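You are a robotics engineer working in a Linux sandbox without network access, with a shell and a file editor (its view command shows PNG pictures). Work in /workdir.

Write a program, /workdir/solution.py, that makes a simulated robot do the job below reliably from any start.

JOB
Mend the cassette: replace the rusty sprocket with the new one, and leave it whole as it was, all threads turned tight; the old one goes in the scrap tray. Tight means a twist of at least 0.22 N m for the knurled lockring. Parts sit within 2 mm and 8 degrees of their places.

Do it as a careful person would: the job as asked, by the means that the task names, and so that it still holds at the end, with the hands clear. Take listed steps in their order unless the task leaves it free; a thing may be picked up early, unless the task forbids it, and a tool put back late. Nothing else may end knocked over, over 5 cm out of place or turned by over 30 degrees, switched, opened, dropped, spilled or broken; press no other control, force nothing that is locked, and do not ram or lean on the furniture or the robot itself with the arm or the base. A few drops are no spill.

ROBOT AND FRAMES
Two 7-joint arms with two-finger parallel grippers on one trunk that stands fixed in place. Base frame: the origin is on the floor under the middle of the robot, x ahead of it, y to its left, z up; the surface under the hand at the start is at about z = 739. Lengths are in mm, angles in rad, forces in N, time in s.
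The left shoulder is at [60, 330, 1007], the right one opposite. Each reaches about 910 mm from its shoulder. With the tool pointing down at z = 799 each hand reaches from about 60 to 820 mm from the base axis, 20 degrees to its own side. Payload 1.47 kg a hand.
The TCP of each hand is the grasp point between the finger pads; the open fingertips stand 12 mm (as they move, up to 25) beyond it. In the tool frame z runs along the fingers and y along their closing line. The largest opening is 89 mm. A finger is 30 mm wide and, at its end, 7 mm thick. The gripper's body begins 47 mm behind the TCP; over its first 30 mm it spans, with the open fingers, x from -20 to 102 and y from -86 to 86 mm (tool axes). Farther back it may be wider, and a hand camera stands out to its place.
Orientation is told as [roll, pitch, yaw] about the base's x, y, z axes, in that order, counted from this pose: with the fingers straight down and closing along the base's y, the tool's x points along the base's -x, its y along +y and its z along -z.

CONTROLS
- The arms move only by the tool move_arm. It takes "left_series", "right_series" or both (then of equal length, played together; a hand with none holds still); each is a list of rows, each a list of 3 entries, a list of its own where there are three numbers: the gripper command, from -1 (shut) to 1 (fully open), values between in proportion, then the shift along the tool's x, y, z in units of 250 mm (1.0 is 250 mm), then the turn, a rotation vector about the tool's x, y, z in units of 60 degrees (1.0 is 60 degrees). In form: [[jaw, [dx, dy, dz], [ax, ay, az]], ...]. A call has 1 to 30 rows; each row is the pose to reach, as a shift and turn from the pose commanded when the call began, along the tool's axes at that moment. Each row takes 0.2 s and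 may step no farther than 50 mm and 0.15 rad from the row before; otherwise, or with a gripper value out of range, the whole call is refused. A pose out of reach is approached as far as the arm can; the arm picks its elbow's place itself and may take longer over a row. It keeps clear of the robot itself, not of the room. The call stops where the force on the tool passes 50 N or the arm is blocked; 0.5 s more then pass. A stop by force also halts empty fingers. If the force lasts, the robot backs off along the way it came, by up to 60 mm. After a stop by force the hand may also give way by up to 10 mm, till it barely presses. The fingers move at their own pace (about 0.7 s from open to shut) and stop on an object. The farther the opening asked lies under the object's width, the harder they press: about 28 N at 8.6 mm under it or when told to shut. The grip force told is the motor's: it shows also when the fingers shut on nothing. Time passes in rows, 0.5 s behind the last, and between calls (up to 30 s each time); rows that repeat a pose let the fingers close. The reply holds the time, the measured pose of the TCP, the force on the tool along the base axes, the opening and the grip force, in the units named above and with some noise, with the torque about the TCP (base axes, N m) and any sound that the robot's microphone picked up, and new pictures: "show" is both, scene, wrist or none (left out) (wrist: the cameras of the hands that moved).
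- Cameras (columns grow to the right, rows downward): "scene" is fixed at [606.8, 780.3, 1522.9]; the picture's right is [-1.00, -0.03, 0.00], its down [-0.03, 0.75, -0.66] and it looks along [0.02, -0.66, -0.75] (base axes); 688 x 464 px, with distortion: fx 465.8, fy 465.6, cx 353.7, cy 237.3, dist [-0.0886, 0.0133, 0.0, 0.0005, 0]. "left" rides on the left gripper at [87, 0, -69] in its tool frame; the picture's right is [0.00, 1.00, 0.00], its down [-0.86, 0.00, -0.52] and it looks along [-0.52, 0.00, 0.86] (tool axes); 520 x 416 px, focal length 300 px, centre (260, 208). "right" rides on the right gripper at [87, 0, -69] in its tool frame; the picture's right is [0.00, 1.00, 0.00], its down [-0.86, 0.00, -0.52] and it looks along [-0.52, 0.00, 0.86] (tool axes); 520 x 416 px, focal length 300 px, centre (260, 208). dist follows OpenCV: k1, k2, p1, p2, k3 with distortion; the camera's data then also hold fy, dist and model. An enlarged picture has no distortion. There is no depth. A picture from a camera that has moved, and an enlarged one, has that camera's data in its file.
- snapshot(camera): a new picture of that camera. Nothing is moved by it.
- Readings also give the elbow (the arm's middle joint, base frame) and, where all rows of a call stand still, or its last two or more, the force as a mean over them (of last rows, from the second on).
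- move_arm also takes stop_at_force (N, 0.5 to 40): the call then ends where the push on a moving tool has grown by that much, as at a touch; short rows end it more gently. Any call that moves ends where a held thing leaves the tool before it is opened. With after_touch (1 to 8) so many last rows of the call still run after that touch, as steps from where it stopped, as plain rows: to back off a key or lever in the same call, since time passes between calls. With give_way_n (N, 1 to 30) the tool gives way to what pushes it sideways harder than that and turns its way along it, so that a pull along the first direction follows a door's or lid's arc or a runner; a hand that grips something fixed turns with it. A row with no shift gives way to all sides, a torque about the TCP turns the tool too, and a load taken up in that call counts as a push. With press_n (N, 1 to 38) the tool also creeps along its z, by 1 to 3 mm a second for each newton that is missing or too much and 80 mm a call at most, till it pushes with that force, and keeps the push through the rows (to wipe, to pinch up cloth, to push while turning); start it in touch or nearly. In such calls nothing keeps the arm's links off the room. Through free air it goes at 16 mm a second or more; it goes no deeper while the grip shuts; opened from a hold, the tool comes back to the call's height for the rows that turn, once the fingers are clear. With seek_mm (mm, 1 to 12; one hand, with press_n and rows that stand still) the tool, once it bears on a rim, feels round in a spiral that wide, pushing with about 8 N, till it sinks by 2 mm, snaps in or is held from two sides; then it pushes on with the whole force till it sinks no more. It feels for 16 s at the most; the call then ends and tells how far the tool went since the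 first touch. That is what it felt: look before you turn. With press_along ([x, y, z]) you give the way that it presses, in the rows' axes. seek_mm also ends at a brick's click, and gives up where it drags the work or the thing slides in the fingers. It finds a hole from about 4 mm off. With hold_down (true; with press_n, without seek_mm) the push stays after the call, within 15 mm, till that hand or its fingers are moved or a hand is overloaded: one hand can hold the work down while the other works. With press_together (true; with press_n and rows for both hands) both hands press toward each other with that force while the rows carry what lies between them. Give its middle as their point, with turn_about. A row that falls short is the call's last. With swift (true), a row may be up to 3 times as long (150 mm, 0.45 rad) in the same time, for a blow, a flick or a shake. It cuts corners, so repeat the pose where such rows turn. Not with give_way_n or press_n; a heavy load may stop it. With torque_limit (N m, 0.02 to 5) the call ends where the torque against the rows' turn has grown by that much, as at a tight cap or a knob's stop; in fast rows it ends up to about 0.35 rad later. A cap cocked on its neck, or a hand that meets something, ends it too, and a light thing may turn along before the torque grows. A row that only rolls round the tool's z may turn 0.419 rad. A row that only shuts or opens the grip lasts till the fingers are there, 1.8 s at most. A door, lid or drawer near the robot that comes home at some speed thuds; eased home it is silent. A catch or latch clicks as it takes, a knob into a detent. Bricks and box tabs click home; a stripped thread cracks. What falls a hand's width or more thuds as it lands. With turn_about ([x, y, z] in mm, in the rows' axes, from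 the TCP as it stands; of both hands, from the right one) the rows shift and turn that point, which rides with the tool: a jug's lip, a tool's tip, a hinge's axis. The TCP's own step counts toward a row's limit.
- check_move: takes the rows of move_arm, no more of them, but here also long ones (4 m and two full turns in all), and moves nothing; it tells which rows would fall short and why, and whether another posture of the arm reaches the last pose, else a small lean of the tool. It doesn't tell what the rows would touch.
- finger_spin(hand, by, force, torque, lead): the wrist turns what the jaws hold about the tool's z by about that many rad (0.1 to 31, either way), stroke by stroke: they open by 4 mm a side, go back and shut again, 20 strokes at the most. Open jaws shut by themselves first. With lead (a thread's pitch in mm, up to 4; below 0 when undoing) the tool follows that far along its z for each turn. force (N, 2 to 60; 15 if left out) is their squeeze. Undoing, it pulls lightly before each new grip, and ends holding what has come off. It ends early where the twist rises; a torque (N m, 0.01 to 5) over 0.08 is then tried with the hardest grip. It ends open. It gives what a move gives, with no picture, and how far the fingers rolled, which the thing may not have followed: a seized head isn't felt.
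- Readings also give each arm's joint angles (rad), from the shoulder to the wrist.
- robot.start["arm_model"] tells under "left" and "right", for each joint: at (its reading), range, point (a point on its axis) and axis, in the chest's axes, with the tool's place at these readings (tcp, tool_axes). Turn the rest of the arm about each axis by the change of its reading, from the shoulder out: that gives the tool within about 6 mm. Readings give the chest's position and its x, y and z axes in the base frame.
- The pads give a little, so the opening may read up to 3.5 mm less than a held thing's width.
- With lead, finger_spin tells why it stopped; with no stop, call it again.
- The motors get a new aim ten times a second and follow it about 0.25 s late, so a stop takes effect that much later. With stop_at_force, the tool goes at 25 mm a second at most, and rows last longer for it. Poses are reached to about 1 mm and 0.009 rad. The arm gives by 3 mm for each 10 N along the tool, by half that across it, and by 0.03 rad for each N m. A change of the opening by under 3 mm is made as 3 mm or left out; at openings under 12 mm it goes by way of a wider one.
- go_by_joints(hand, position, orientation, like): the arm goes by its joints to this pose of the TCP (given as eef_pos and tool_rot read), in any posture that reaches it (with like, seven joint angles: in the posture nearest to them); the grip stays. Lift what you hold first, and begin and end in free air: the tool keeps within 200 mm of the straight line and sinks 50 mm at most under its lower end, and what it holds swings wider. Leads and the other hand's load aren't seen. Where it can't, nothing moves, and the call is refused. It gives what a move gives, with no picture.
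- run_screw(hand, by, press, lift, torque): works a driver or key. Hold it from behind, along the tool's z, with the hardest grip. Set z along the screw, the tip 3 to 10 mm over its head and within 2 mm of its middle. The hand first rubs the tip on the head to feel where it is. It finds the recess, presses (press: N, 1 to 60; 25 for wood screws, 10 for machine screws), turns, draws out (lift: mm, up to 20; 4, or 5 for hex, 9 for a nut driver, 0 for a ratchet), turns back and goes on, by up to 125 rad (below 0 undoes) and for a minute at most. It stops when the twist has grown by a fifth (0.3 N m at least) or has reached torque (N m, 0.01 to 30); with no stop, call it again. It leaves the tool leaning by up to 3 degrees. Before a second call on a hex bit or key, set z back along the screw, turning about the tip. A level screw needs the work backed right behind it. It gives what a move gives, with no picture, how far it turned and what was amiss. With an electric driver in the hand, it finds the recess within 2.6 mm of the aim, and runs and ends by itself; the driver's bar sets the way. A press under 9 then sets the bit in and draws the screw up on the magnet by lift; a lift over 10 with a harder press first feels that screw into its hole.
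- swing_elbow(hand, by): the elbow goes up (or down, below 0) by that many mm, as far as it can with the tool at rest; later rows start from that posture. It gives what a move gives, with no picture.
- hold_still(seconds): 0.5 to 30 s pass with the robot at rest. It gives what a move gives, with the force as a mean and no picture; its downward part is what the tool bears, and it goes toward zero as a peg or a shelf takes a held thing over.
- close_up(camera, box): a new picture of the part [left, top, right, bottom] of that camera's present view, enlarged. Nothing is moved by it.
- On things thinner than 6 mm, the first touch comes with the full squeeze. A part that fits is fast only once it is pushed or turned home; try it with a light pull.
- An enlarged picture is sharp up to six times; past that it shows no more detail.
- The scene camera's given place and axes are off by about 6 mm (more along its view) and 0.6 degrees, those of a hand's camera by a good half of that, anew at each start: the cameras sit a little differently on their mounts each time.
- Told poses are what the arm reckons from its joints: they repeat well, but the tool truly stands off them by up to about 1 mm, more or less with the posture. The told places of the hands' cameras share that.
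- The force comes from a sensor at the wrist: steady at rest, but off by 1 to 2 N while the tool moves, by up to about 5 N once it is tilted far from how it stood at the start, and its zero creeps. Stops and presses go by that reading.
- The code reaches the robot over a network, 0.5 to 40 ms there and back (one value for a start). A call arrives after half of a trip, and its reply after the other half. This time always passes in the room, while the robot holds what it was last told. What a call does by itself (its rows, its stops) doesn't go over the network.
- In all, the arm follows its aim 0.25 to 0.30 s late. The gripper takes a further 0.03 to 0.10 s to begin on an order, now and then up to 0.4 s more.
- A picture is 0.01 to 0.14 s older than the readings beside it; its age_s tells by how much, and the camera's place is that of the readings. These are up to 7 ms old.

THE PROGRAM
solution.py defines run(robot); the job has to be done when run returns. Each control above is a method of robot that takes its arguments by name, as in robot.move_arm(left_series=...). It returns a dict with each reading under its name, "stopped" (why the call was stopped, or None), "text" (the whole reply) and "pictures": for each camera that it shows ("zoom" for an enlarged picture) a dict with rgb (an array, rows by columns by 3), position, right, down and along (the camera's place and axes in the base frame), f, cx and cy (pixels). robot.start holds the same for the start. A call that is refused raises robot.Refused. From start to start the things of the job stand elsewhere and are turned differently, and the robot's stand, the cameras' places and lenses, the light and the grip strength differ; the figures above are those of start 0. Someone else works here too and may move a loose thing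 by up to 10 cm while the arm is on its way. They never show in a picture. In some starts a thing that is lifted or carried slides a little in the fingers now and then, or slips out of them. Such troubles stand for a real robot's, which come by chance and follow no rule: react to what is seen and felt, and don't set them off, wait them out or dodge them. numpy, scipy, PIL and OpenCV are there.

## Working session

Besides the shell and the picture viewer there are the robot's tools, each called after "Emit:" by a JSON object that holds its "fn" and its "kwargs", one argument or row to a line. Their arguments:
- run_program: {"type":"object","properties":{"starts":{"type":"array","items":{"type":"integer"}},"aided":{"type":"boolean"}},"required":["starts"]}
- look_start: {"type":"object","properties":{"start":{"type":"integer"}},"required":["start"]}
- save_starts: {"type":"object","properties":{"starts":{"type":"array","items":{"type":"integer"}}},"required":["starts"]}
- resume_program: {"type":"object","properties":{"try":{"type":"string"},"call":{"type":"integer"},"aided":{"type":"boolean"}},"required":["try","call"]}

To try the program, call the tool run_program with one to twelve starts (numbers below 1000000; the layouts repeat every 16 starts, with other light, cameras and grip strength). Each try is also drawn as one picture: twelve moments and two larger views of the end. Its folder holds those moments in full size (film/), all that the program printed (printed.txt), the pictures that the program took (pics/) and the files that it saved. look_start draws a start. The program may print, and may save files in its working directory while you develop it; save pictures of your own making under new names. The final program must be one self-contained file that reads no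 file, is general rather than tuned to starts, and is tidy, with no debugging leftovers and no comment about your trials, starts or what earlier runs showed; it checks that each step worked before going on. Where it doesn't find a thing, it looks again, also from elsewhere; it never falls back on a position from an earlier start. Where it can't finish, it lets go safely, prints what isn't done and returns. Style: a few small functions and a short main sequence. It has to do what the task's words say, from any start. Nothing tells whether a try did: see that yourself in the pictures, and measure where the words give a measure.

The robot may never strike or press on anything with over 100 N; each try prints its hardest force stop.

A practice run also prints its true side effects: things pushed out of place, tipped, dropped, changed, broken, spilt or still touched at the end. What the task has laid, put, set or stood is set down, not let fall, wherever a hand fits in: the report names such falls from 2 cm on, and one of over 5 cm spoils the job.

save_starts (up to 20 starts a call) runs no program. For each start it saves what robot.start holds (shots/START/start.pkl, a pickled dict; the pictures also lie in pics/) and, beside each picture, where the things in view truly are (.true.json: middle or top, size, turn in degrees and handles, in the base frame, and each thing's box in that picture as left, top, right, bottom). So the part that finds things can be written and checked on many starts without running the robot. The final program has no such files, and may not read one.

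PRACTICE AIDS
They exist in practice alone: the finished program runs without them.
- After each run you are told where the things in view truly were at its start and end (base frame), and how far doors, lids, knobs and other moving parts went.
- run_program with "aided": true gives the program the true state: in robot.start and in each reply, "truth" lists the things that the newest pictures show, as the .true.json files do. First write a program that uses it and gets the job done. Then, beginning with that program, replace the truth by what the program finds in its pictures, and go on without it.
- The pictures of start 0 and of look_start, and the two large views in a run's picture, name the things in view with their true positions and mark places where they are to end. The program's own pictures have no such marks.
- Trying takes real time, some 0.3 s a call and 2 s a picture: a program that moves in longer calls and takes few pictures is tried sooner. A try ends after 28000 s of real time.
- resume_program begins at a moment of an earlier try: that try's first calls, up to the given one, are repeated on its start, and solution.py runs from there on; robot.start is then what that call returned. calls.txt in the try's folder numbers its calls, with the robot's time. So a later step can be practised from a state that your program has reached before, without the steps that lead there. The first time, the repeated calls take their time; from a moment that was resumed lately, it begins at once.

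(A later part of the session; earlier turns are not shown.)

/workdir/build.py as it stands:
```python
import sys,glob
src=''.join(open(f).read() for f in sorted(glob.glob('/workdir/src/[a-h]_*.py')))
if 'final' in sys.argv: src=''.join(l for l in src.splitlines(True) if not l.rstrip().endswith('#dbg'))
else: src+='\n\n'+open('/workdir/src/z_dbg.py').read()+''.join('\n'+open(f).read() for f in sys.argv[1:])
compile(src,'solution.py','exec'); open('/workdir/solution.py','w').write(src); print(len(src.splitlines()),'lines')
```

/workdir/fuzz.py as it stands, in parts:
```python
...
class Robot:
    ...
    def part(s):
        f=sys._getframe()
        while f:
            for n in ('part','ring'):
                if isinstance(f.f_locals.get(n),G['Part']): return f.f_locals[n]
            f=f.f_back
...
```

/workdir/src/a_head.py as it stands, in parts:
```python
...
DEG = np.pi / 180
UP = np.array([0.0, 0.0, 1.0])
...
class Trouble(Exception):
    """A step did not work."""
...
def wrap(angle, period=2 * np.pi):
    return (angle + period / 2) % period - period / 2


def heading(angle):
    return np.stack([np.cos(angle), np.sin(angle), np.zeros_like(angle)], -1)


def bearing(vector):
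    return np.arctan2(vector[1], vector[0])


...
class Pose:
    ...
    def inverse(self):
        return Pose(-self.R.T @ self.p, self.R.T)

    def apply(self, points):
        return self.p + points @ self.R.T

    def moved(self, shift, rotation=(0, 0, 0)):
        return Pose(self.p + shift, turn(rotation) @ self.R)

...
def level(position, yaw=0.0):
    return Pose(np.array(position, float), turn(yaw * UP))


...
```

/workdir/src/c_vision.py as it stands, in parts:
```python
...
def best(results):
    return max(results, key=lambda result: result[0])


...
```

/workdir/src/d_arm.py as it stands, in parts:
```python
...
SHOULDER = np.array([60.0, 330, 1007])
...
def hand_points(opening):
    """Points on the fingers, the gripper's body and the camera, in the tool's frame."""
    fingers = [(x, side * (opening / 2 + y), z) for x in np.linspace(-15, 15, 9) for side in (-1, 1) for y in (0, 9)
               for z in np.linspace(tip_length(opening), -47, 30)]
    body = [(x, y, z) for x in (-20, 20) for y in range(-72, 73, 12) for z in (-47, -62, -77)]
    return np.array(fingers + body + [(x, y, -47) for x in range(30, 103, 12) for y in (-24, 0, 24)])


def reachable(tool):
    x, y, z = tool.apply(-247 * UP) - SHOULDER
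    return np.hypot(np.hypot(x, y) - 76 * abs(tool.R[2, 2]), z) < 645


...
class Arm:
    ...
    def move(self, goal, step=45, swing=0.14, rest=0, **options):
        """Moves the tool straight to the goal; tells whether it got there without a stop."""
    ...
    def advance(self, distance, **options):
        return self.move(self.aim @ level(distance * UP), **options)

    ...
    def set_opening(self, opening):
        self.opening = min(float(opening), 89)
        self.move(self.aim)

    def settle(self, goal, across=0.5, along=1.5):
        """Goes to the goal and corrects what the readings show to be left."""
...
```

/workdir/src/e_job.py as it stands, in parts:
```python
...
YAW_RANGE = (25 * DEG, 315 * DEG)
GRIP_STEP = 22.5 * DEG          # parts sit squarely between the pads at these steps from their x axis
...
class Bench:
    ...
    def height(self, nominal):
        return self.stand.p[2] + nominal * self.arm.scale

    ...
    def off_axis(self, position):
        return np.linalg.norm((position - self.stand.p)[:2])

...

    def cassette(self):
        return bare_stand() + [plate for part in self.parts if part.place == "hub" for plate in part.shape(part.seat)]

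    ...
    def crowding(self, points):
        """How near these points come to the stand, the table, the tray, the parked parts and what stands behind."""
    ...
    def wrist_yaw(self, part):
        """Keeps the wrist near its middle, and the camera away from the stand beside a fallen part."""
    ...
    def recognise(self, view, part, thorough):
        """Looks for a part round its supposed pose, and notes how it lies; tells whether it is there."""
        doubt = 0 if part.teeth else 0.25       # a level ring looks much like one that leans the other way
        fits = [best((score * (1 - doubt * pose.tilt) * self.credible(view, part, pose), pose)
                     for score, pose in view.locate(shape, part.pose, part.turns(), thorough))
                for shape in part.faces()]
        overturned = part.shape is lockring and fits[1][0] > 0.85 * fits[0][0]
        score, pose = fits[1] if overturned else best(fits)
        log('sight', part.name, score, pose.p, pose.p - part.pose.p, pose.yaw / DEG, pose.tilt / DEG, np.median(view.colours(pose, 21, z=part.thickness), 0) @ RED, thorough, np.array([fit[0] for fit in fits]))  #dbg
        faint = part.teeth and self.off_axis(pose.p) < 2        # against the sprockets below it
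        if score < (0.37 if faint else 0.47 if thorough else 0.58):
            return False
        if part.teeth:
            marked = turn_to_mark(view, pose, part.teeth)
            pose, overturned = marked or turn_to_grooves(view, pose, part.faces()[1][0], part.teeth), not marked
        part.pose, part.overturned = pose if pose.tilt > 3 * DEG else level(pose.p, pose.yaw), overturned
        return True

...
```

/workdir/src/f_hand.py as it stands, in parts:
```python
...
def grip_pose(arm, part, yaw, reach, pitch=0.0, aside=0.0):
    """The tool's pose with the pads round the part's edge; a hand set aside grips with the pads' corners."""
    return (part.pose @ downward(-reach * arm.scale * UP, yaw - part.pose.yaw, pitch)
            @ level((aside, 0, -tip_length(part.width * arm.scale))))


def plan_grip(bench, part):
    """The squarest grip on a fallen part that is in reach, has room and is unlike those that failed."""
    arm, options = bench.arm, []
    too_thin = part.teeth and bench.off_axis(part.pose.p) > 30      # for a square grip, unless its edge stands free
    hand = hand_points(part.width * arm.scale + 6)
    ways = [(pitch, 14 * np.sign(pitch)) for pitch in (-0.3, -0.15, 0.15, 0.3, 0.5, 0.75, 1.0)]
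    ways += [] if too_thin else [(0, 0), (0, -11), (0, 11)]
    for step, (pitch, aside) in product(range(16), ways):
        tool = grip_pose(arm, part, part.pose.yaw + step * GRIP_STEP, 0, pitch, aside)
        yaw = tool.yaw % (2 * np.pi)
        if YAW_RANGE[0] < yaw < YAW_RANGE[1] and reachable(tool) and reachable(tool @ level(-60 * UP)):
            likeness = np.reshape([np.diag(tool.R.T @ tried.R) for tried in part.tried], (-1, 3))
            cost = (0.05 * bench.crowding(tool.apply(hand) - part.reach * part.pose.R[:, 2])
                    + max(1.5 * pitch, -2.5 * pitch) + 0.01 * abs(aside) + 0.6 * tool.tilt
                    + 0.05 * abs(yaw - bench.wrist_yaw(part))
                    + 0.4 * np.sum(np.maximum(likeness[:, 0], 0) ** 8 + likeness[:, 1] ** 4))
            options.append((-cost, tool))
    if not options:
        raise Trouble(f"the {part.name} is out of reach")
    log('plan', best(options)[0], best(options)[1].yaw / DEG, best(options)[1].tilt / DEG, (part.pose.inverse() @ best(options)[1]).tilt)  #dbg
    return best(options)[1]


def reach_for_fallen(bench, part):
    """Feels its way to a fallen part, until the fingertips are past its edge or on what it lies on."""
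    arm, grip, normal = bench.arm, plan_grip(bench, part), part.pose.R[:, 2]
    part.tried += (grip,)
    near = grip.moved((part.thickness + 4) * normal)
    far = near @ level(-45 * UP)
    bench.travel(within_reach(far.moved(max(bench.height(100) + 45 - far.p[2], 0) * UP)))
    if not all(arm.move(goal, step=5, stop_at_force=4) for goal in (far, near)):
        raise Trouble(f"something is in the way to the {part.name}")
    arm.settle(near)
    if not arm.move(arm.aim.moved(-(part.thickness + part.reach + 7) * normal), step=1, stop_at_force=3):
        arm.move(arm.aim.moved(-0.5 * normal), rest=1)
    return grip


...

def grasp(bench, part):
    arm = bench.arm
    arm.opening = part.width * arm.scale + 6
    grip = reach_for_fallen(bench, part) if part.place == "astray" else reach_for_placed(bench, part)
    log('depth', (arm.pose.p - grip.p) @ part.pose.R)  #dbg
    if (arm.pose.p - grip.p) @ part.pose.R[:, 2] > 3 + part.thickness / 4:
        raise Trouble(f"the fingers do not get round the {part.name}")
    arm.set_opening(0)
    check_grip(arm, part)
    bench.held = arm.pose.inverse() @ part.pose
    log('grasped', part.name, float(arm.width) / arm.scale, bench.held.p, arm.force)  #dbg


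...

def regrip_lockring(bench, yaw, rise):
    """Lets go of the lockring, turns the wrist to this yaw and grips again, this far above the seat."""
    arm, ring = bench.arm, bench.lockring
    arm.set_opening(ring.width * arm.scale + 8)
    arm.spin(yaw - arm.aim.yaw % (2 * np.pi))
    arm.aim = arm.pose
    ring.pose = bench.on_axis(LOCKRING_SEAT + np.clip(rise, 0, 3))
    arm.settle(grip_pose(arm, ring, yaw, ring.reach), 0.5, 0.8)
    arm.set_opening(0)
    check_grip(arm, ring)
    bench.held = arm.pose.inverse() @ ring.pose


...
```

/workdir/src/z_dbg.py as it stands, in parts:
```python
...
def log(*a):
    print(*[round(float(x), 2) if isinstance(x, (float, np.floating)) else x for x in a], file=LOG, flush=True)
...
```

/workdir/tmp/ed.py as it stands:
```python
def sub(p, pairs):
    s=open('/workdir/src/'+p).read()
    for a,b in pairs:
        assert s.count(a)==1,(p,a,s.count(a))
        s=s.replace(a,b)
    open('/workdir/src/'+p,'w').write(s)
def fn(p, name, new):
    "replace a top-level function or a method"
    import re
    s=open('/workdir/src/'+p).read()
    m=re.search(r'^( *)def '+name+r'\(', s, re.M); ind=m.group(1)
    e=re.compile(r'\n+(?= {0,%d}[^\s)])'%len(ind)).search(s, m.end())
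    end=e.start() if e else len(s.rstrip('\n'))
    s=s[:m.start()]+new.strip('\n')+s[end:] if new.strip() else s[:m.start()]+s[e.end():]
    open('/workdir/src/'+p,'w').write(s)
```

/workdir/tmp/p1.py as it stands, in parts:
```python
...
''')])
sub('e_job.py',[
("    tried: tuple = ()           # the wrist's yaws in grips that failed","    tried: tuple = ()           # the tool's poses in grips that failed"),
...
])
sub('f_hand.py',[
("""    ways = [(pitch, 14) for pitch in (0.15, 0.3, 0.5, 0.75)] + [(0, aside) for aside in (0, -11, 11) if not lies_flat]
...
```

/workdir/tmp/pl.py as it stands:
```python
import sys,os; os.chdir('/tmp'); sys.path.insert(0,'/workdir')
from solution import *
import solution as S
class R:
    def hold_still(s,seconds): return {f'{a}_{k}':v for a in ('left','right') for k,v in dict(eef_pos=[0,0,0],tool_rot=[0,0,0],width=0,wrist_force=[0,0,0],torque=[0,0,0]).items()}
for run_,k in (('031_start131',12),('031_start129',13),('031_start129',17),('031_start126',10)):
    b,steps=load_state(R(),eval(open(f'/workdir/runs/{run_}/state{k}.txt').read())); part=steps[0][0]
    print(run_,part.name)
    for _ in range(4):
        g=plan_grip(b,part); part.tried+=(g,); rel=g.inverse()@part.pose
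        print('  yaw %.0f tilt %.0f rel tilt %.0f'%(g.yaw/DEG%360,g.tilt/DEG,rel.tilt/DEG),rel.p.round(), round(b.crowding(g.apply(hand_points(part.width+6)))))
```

```bash
cd /workdir && sed -n 1,75p runs/045_start152/log.txt | cut -c1-300; grep -h "^plan" runs/045_start152/log.txt
```

```text
STATE 1 12 tooth sprocket astray -> parked t=285.0
      t=286.1 [428.9  50.9 973.4] yaw=90.1 w=88.8 [-0.5 -0.5 -0.4] Tz=0.01 [ 0.5 -0.2 -1.4]  
   picture 1
spot 10.0 4.0 62.33
      t=289.0 [737.6 121.4 873.9] yaw=172.6 w=88.8 [-0.1 -0.3  0.9] Tz=-0.01 [0.4 1.1 0.1]  
      t=290.2 [736.9 121.3 872.8] yaw=172.5 w=88.8 [-0.6  0.1  0. ] Tz=0.0 [0.4 1.1 0.1]  
   picture 2
sight 12 tooth sprocket 0.74 [757.68 114.18 746.67] [-1.32  0.18 -1.63] 3.71 0.16 -0.04 True [0.74 0.63]
   mark [0.01 0.02] 1
   grooves [62.82 62.87 71.65] 6
plan -6.99 161.21 8.59 0.15
      t=301.7 [760.1 113.8 872.7] yaw=161.6 w=54.8 [-0.6 -0.5  0.2] Tz=0.01 [ 0.4  1.  -0.1]  
      t=304.5 [760.8 113.5 821.6] yaw=161.1 w=54.8 [-0.7 -0.4  0.1] Tz=0.01 [ 0.4  1.  -0.1] {'stop_at_force': 4} 
      t=305.8 [761.9 113.6 815.8] yaw=161.1 w=54.8 [-1.3  0.3  1.8] Tz=-0.02 [ 0.4  1.  -0.1] {'stop_at_force': 4} stopped in row 4 : F
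MISHAP 12 tooth sprocket something is in the way to the 12 tooth sprocket
STATE 2 12 tooth sprocket astray -> parked t=305.8
      t=309.2 [761.7 113.7 815. ] yaw=161.1 w=63.6 [-0.5 -0.4  0. ] Tz=0.01 [ 0.4  1.  -0.1]  
      t=310.6 [761.4 113.7 873.2] yaw=161.1 w=63.6 [-0.6 -0.5  0.2] Tz=0.01 [ 0.4  1.  -0.1]  
      t=313.3 [430.1  50.3 972.3] yaw=90.2 w=63.6 [-0.1 -0.7 -0.5] Tz=-0.01 [ 0.4 -0.2 -1.4]  
      t=314.5 [430.6  50.  972.3] yaw=90.1 w=63.6 [-0.4 -0.6 -0.5] Tz=0.01 [ 0.4 -0.2 -1.4]  
   picture 3
spot 10.0 4.0 61.94
      t=317.3 [738.3 119.4 872.7] yaw=172.5 w=88.8 [-0.3 -0.3  0.8] Tz=0.0 [0.4 1.1 0.1]  
      t=318.5 [738.5 119.4 872.3] yaw=172.3 w=88.8 [-0.6 -0.2 -0.1] Tz=0.0 [0.4 1.1 0.1]  
   picture 4
sight 12 tooth sprocket 0.85 [757.9  114.2  747.04] [0.22 0.02 0.37] -176.29 0.31 0.01 True [0.75 0.85]
   mark [0.02 0.02] 7
   grooves [64.35 64.41 73.34] 0
plan -7.17 -176.29 8.59 0.15
      t=330.2 [761.4 114.2 872.9] yaw=-176.2 w=54.8 [-0.6 -0.3  0. ] Tz=0.0 [0.4 1.  0.3]  
      t=333.0 [761.8 114.2 821.2] yaw=-176.2 w=54.8 [-0.9 -0.5  0.2] Tz=0.01 [0.4 1.  0.3] {'stop_at_force': 4} 
      t=334.3 [763.  113.8 815.9] yaw=-176.2 w=54.8 [-1.2  0.   1.1] Tz=0.01 [0.4 1.1 0.3] {'stop_at_force': 4} stopped in row 4 : F
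MISHAP 12 tooth sprocket something is in the way to the 12 tooth sprocket
STATE 3 12 tooth sprocket astray -> parked t=334.3
      t=337.3 [762.8 114.6 815.2] yaw=-176.2 w=64.0 [-0.7 -0.3 -0.2] Tz=0.01 [0.4 1.1 0.3]  
      t=338.7 [762.3 114.5 872.4] yaw=-176.2 w=64.0 [-0.9 -0.6  0.1] Tz=0.01 [0.4 1.  0.3]  
      t=341.8 [430.2  50.8 972.6] yaw=90.0 w=64.0 [-0.5 -0.8 -1. ] Tz=0.02 [ 0.3 -0.2 -1.4]  
      t=342.9 [430.6  51.  972.4] yaw=90.1 w=64.0 [-0.7 -1.  -0.9] Tz=0.03 [ 0.3 -0.2 -1.4]  
   picture 5
spot 10.0 4.0 61.94
      t=346.6 [739.3 119.7 873. ] yaw=172.2 w=88.8 [-0.3  0.1 -0.3] Tz=0.0 [0.3 1.1 0.1]  
      t=348.6 [738.7 119.6 872.7] yaw=172.1 w=88.8 [-0.1  0.2  0. ] Tz=0.0 [0.4 1.1 0.1]  
   picture 6
sight 12 tooth sprocket 0.84 [757.48 114.33 746.7 ] [-0.42  0.13 -0.35] -176.28 0.24 0.0 True [0.74 0.84]
   mark [0.02 0.03] 7
   grooves [65.62 65.67 73.81] 0
plan -8.47 161.22 8.59 0.15
      t=360.7 [761.2 112.7 872.6] yaw=161.5 w=54.8 [-0.3 -0.4  0.2] Tz=0.01 [ 0.4  1.  -0.1]  
      t=363.5 [761.1 113.2 821.2] yaw=161.5 w=54.8 [-0.5 -0.8  0.2] Tz=0.02 [ 0.4  1.  -0.1] {'stop_at_force': 4} 
      t=364.8 [762.6 112.5 815.8] yaw=161.5 w=54.8 [-1.   0.   1.4] Tz=-0.01 [ 0.4  1.  -0.1] {'stop_at_force': 4} stopped in row 4 : F
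MISHAP 12 tooth sprocket something is in the way to the 12 tooth sprocket
STATE 4 12 tooth sprocket astray -> parked t=364.8
      t=367.8 [762.5 112.5 815. ] yaw=161.5 w=64.0 [-0.6 -0.5 -0.3] Tz=0.01 [ 0.4  1.  -0.1]  
      t=369.1 [762.5 112.3 873.1] yaw=161.5 w=64.0 [-0.4 -0.4 -0.1] Tz=0.01 [ 0.3  1.  -0.1]  
      t=371.9 [428.8  53.5 971.4] yaw=89.8 w=64.0 [-0.1 -0.6 -0.3] Tz=-0.02 [ 0.3 -0.2 -1.4]  
      t=373.0 [429.3  53.6 971.2] yaw=89.8 w=64.0 [-0.2 -0.6 -0.9] Tz=-0.01 [ 0.3 -0.2 -1.4]  
   picture 7
spot 10.0 4.0 62.33
      t=376.7 [737.8 119.5 872.2] yaw=172.1 w=88.8 [-0.2  0.   0. ] Tz=0.0 [0.3 1.1 0.2]  
      t=378.6 [737.8 119.5 872.3] yaw=172.1 w=88.8 [-0.2  0.   0. ] Tz=0.0 [0.3 1.1 0.2]  
   picture 8
sight 12 tooth sprocket 0.85 [757.91 114.33 746.91] [ 0.43 -0.    0.22] -176.26 0.1 -0.0 True [0.75 0.85]
   mark [0.02 0.02] 7
   grooves [62.72 62.72 70.74] 0
plan -8.45 -176.26 8.59 0.15
      t=390.9 [761.4 113.9 871.6] yaw=-176.4 w=54.8 [-0.3  0.   0. ] Tz=0.0 [0.4 1.  0.4]  
      t=393.7 [760.6 113.8 820.3] yaw=-176.4 w=54.8 [-0.7 -0.2  0. ] Tz=0.0 [0.4 1.  0.4] {'stop_at_force': 4} 
      t=395.0 [762.  113.6 815.9] yaw=-176.4 w=55.2 [-0.5 -0.1  1.8] Tz=0.01 [0.4 1.  0.4] {'stop_at_force': 4} stopped in row 4 : F
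MISHAP 12 tooth sprocket something is in the way to the 12 tooth sprocket
STATE 5 12 tooth sprocket astray -> parked t=395.0
      t=398.0 [761.5 113.8 815. ] yaw=-176.4 w=64.0 [-0.3 -0.2  0.3] Tz=0.0 [0.4 1.  0.4]  
      t=399.3 [761.4 113.9 872.8] yaw=-176.4 w=64.0 [-0.6 -0.1  0. ] Tz=0.0 [0.4 1.  0.4]  
      t=402.3 [430.5  51.6 973.5] yaw=89.9 w=64.0 [ 0.1 -0.6 -1.1] Tz=-0.03 [ 0.2 -0.2 -1.4]  
      t=403.5 [430.9  51.4 973.6] yaw=90.1 w=64.0 [ 0.1 -0.7 -0.7] Tz=-0.02 [ 0.2 -0.2 -1.4]  
   picture 9
plan -6.99 161.21 8.59 0.15
plan -7.17 -176.29 8.59 0.15
plan -8.47 161.22 8.59 0.15
plan -8.45 -176.26 8.59 0.15
plan -9.48 161.21 8.59 0.15
plan -10.09 161.2 8.59 0.15
plan -10.19 -176.27 8.59 0.15
plan -11.08 -176.28 8.59 0.15
plan -11.81 161.31 8.59 0.15
plan -13.07 -176.24 8.59 0.15
plan -13.68 161.21 8.59 0.15
plan -13.72 -176.25 8.59 0.15
plan -14.52 161.26 8.59 0.15
plan -15.17 -176.28 8.59 0.15
plan -15.73 161.23 8.59 0.15
```

```bash
cd /workdir && python3 - <<'E'
import sys; sys.path.insert(0,'tmp')
from ed import *
fn('f_hand.py','plan_grip','''
def plan_grip(bench, part):
    """The squarest grip on a fallen part that is in reach, has room and is unlike those that failed."""
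    arm, options = bench.arm, []
    too_thin = part.teeth and bench.off_axis(part.pose.p) > 30      # for a square grip, unless its edge stands free
    hand = hand_points(part.width * arm.scale + 6)
    ways = [(pitch, 14 * np.sign(pitch)) for pitch in (-0.3, -0.15, 0.07, 0.15, 0.3, 0.5, 0.75, 1.0)]
    for step, (pitch, aside) in product(range(16), ways + [(0, 0), (0, -11), (0, 11)]):
        tool = grip_pose(arm, part, part.pose.yaw + step * GRIP_STEP, 0, pitch, aside)
        yaw = tool.yaw % (2 * np.pi)
        if YAW_RANGE[0] < yaw < YAW_RANGE[1] and reachable(tool) and reachable(tool @ level(-60 * UP)):
            likeness = np.reshape([np.diag(tool.R.T @ tried.R) for tried in part.tried], (-1, 3))
            cost = (0.05 * bench.crowding(tool.apply(hand) - part.reach * part.pose.R[:, 2])
                    + max(1.5 * pitch, -2.5 * pitch, 15 * too_thin * (0.15 - abs(pitch))) + 0.01 * abs(aside)
                    + 0.6 * tool.tilt + 0.05 * abs(yaw - bench.wrist_yaw(part)) + np.sum(likeness.min(1) > 0.999)
                    + 0.4 * np.sum(np.maximum(likeness[:, 0], 0) ** 8 + likeness[:, 1] ** 4))
            options.append((-cost, tool))
    if not options:
        raise Trouble(f"the {part.name} is out of reach")
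    log('plan', best(options)[0], best(options)[1].yaw / DEG, best(options)[1].tilt / DEG, (part.pose.inverse() @ best(options)[1]).tilt)  #dbg
    return best(options)[1]
''')
sub('f_hand.py',[
('''def regrip_lockring(''','''def draw_out(bench, part):
    """Takes a part out from under the cassette, going round the hub first where the arm reaches no farther."""
    arm, hub = bench.arm, level(bench.stand.p)
    outward, distance = bearing(part.pose.p - hub.p), 56 + part.width / 2 - bench.off_axis(part.pose.p)
    if distance > 0 and part.pose.p[2] < bench.height(45):
        way = level(distance * (heading(outward) + UP / 2) @ arm.aim.R)
        swing = hub @ level((0, 0, 0), 0.14 * np.sign(wrap(bearing(SHOULDER - hub.p) - outward))) @ hub.inverse()
        arm.advance(-5, step=2)
        for _ in range(10):
            if reachable(arm.aim.moved(90 * UP) @ way) or not arm.move(swing @ arm.aim, step=4, stop_at_force=8):
                break
        arm.move(arm.aim @ way, step=4, stop_at_force=8)


def regrip_lockring('''),
('''    grasp(bench, part)
    if part.place == "peg":''','''    grasp(bench, part)
    draw_out(bench, part)
    if part.place == "peg":'''),
])
sub('e_job.py',[
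('''        part.pose, part.overturned = pose if pose.tilt > 3 * DEG else level(pose.p, pose.yaw), overturned
''','''        leaning = pose.tilt > (3 if thorough or part.teeth else 9) * DEG
        part.pose, part.overturned = pose if leaning else level(pose.p, pose.yaw), overturned
'''),
])
E
python3 build.py; sed -i "s/for run_,k in (/for run_,k in (('045_start152',2),('042_start3',10),('042_start5',14),/" tmp/pl.py; python3 tmp/pl.py; ./mkres 043_start152 1 1
```

```text
1313 lines
045_start152 12 tooth sprocket
  yaw 161 tilt 9 rel tilt 9 [-14.   0.  23.] 91
  yaw 184 tilt 9 rel tilt 9 [-14.   0.  23.] 95
  yaw 161 tilt 9 rel tilt 9 [-14.   0.  23.] 91
  yaw 184 tilt 9 rel tilt 9 [-14.   0.  23.] 95
042_start3 rusty sprocket
  yaw 99 tilt 11 rel tilt 29 [-14.   0.  21.] 80
  yaw 99 tilt 23 rel tilt 43 [-14.   0.  21.] 79
  yaw 99 tilt 11 rel tilt 29 [-14.   0.  21.] 80
  yaw 121 tilt 16 rel tilt 17 [-14.   0.  21.] 97
042_start5 new sprocket
  yaw 290 tilt 25 rel tilt 9 [-14.   0.  21.] 0
  yaw 269 tilt 25 rel tilt 9 [-14.  -0.  21.] 0
  yaw 110 tilt 25 rel tilt 9 [14.  0. 21.] 0
  yaw 89 tilt 25 rel tilt 9 [14.  0. 21.] 0
031_start131 upper spacer
  yaw 135 tilt 57 rel tilt 57 [-14.   0.  24.] 21
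  yaw 112 tilt 57 rel tilt 57 [-14.   0.  24.] 23
  yaw 157 tilt 57 rel tilt 57 [-14.   0.  24.] 31
  yaw 112 tilt 57 rel tilt 57 [-14.   0.  24.] 23
031_start129 12 tooth sprocket
  yaw 268 tilt 25 rel tilt 9 [-14.   0.  23.] 0
  yaw 66 tilt 4 rel tilt 17 [-14.   0.  23.] 0
  yaw 88 tilt 25 rel tilt 9 [14.  0. 23.] 0
  yaw 246 tilt 25 rel tilt 9 [-14.  -0.  23.] 0
031_start129 lockring
  yaw 90 tilt 7 rel tilt 0 [ 0.  0. 24.] 12
  yaw 158 tilt 7 rel tilt 0 [ 0.  0. 24.] 22
  yaw 45 tilt 7 rel tilt 0 [-0. -0. 24.] 0
  yaw 203 tilt 7 rel tilt 0 [-0. -0. 24.] 2
031_start126 13 tooth sprocket
  yaw 93 tilt 0 rel tilt 0 [ 0.  0. 22.] 0
  yaw 26 tilt 0 rel tilt 0 [ 0.  0. 22.] 0
  yaw 161 tilt 0 rel tilt 0 [ 0.  0. 22.] 0
  yaw 228 tilt 0 rel tilt 0 [ 0.  0. 22.] 0
1320 lines
```

Emit:
{"fn": "resume_program", "kwargs": {
  "try": "043_start152",
  "call": 153,
  "aided": true
}}

```text
start 152: the program crashed; ended at 718 s after 180 calls; force stops 0; side effects: none; picture: runs/046_start152/film.png
truly, at the start (base frame, mm): riveted sprocket cluster middle [709.0, 121.0, 798.0], turned -78.0 degrees; sixteen tooth sprocket middle [709.0, 121.0, 806.0], turned -78.0 degrees; new sprocket middle [604.0, 437.0, 750.0], turned -28.0 degrees; thirteen tooth sprocket middle [709.0, 121.0, 816.0], turned -78.0 degrees; twelve tooth sprocket middle [709.0, 121.0, 820.0], turned -78.0 degrees; knurled lockring middle [709.0, 121.0, 824.0], turned -125.0 degrees; rusty sprocket middle [709.0, 121.0, 811.0], turned -78.0 degrees; scrap top [754.0, -95.0, 735.0], turned -49.0 degrees; sprocket board middle [664.0, 362.0, 742.0], turned -78.0 degrees
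truly, at the end (base frame, mm): riveted sprocket cluster middle [709.0, 121.0, 798.0], turned -78.0 degrees; sixteen tooth sprocket middle [709.0, 121.0, 806.0], turned -78.0 degrees; new sprocket middle [604.0, 437.0, 750.0], turned -28.0 degrees; thirteen tooth sprocket middle [709.0, 121.0, 815.0], turned -78.0 degrees; spacer ring middle [709.0, 121.0, 818.0], turned -78.0 degrees; twelve tooth sprocket middle [759.0, 114.0, 749.0], turned -176.0 degrees; knurled lockring middle [549.0, 92.0, 736.0], turned -135.0 degrees; rusty sprocket middle [709.0, 121.0, 811.0], turned -78.0 degrees; scrap top [754.0, -95.0, 735.0], turned -49.0 degrees; cassette stand middle [709.0, 121.0, 777.0], turned -78.0 degrees; cassette leaflet middle [995.0, 149.0, 864.0], turned -84.0 degrees; scrap tray middle [754.0, -95.0, 745.0], turned -49.0 degrees; sprocket board middle [664.0, 362.0, 742.0], turned -78.0 degrees
Mishap with the 12 tooth sprocket: something is in the way to the 12 tooth sprocket.
Mishap with the 12 tooth sprocket: something is in the way to the 12 tooth sprocket.
Mishap with the 12 tooth sprocket: something is in the way to the 12 tooth sprocket.
Mishap with the 12 tooth sprocket: something is in the way to the 12 tooth sprocket.
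Mishap with the 12 tooth sprocket: something is in the way to the 12 tooth sprocket.
Mishap with the 12 tooth sprocket: something is in the way to the 12 tooth sprocket.
Mishap with the 12 tooth sprocket: something is in the way to the 12 tooth sprocket.
Mishap with the 12 tooth sprocket: something is in the way to the 12 tooth sprocket.
Mishap with the 12 tooth sprocket: something is in the way to the 12 tooth sprocket.
Mishap with the 12 tooth sprocket: something is in the way to the 12 tooth sprocket.
Mishap with the 12 tooth sprocket: something is in the way to the 12 tooth sprocket.
Mishap with the 12 tooth sprocket: something is in the way to the 12 tooth sprocket.
Mishap with the 12 tooth sprocket: something is in the way to the 12 tooth sprocket.
Mishap with the 12 tooth sprocket: something is in the way to the 12 tooth sprocket.
Mishap with the 12 tooth sprocket: something is in the way to the 12 tooth sprocket.
12 tooth sprocket parked False
harness
```

```bash
cd /workdir && python3 - <<'E'
import sys; sys.path.insert(0,'tmp')
from ed import *
sub('e_job.py',[
('''    def cassette(self):''','''    def depth_under_cassette(self, part):
        low = part.pose.p[2] < self.height(45)
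        return max(56 + part.width / 2 - self.off_axis(part.pose.p), 0) if low else 0

    def cassette(self):''')])
fn('f_hand.py','draw_out','''
def draw_out(bench, part):
    """Takes a part out from under the cassette, going round the hub first where the arm reaches no farther."""
    arm, hub = bench.arm, level(bench.stand.p)
    outward = bearing(part.pose.p - hub.p)
    way = level(bench.depth_under_cassette(part) * (heading(outward) + UP / 2) @ arm.aim.R)
    swing = hub @ level((0, 0, 0), 0.14 * np.sign(wrap(bearing(SHOULDER - hub.p) - outward))) @ hub.inverse()
    arm.advance(-5, step=2)
    for _ in range(10):
        if reachable(arm.aim.moved(90 * UP) @ way) or not arm.move(swing @ arm.aim, step=4, stop_at_force=8):
            break
    arm.move(arm.aim @ way, step=4, stop_at_force=8)
''')
sub('f_hand.py',[
('''    draw_out(bench, part)
    if part.place == "peg":''','''    if bench.depth_under_cassette(part):
        draw_out(bench, part)
    if part.place == "peg":'''),
('''    far = near @ level(-45 * UP)
''','''    far, narrow = near @ level(-45 * UP), arm.opening
    arm.opening = min(narrow + bench.depth_under_cassette(part) / 2, 89)
'''),
('''    arm.settle(near)
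''','''    arm.set_opening(narrow)
    arm.settle(near)
'''),
])
E
./mkres 043_start152 1 1
```

```text
1326 lines
```

Emit:
{"fn": "resume_program", "kwargs": {
  "try": "043_start152",
  "call": 153,
  "aided": true
}}

```text
start 152: the program crashed; ended at 881 s after 279 calls; force stops 0; side effects: none; picture: runs/047_start152/film.png
truly, at the start (base frame, mm): riveted sprocket cluster middle [709.0, 121.0, 798.0], turned -78.0 degrees; sixteen tooth sprocket middle [709.0, 121.0, 806.0], turned -78.0 degrees; new sprocket middle [604.0, 437.0, 750.0], turned -28.0 degrees; thirteen tooth sprocket middle [709.0, 121.0, 816.0], turned -78.0 degrees; twelve tooth sprocket middle [709.0, 121.0, 820.0], turned -78.0 degrees; knurled lockring middle [709.0, 121.0, 824.0], turned -125.0 degrees; rusty sprocket middle [709.0, 121.0, 811.0], turned -78.0 degrees; scrap top [754.0, -95.0, 735.0], turned -49.0 degrees; sprocket board middle [664.0, 362.0, 742.0], turned -78.0 degrees
truly, at the end (base frame, mm): riveted sprocket cluster middle [704.0, 130.0, 798.0], turned -69.0 degrees; sixteen tooth sprocket middle [703.0, 130.0, 806.0], turned -69.0 degrees; new sprocket middle [604.0, 437.0, 750.0], turned -28.0 degrees; thirteen tooth sprocket middle [703.0, 130.0, 815.0], turned -69.0 degrees; spacer ring middle [704.0, 130.0, 818.0], turned -69.0 degrees; twelve tooth sprocket middle [549.0, 97.0, 741.0], turned -110.0 degrees; knurled lockring middle [549.0, 92.0, 736.0], turned -135.0 degrees; rusty sprocket middle [703.0, 130.0, 811.0], turned -69.0 degrees; scrap top [754.0, -95.0, 735.0], turned -49.0 degrees; cassette stand middle [703.0, 130.0, 777.0], turned -69.0 degrees; sprocket board middle [664.0, 362.0, 742.0], turned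 -78.0 degrees; scrap tray middle [754.0, -95.0, 745.0], turned -49.0 degrees; cassette leaflet middle [995.0, 149.0, 864.0], turned -84.0 degrees
Mishap with the 12 tooth sprocket: the fingers do not get round the 12 tooth sprocket.
Mishap with the 12 tooth sprocket: the 12 tooth sprocket is not squarely in the fingers.
Mishap with the 12 tooth sprocket: the 12 tooth sprocket is not squarely in the fingers.
Mishap with the 12 tooth sprocket: the fingers do not get round the 12 tooth sprocket.
Mishap with the 12 tooth sprocket: the hand does not get to where it has to be.
Mishap with the 12 tooth sprocket: the fingers do not get round the 12 tooth sprocket.
Mishap with the 12 tooth sprocket: the hand does not get to where it has to be.
Mishap with the 12 tooth sprocket: the 12 tooth sprocket is not squarely in the fingers.
Mishap with the 12 tooth sprocket: the fingers do not get round the 12 tooth sprocket.
Mishap with the 12 tooth sprocket: the 12 tooth sprocket is not squarely in the fingers.
Mishap with the 12 tooth sprocket: the part slipped out of the fingers.
Mishap with the 12 tooth sprocket: the part slipped out of the fingers.
12 tooth sprocket parked True
harness
```

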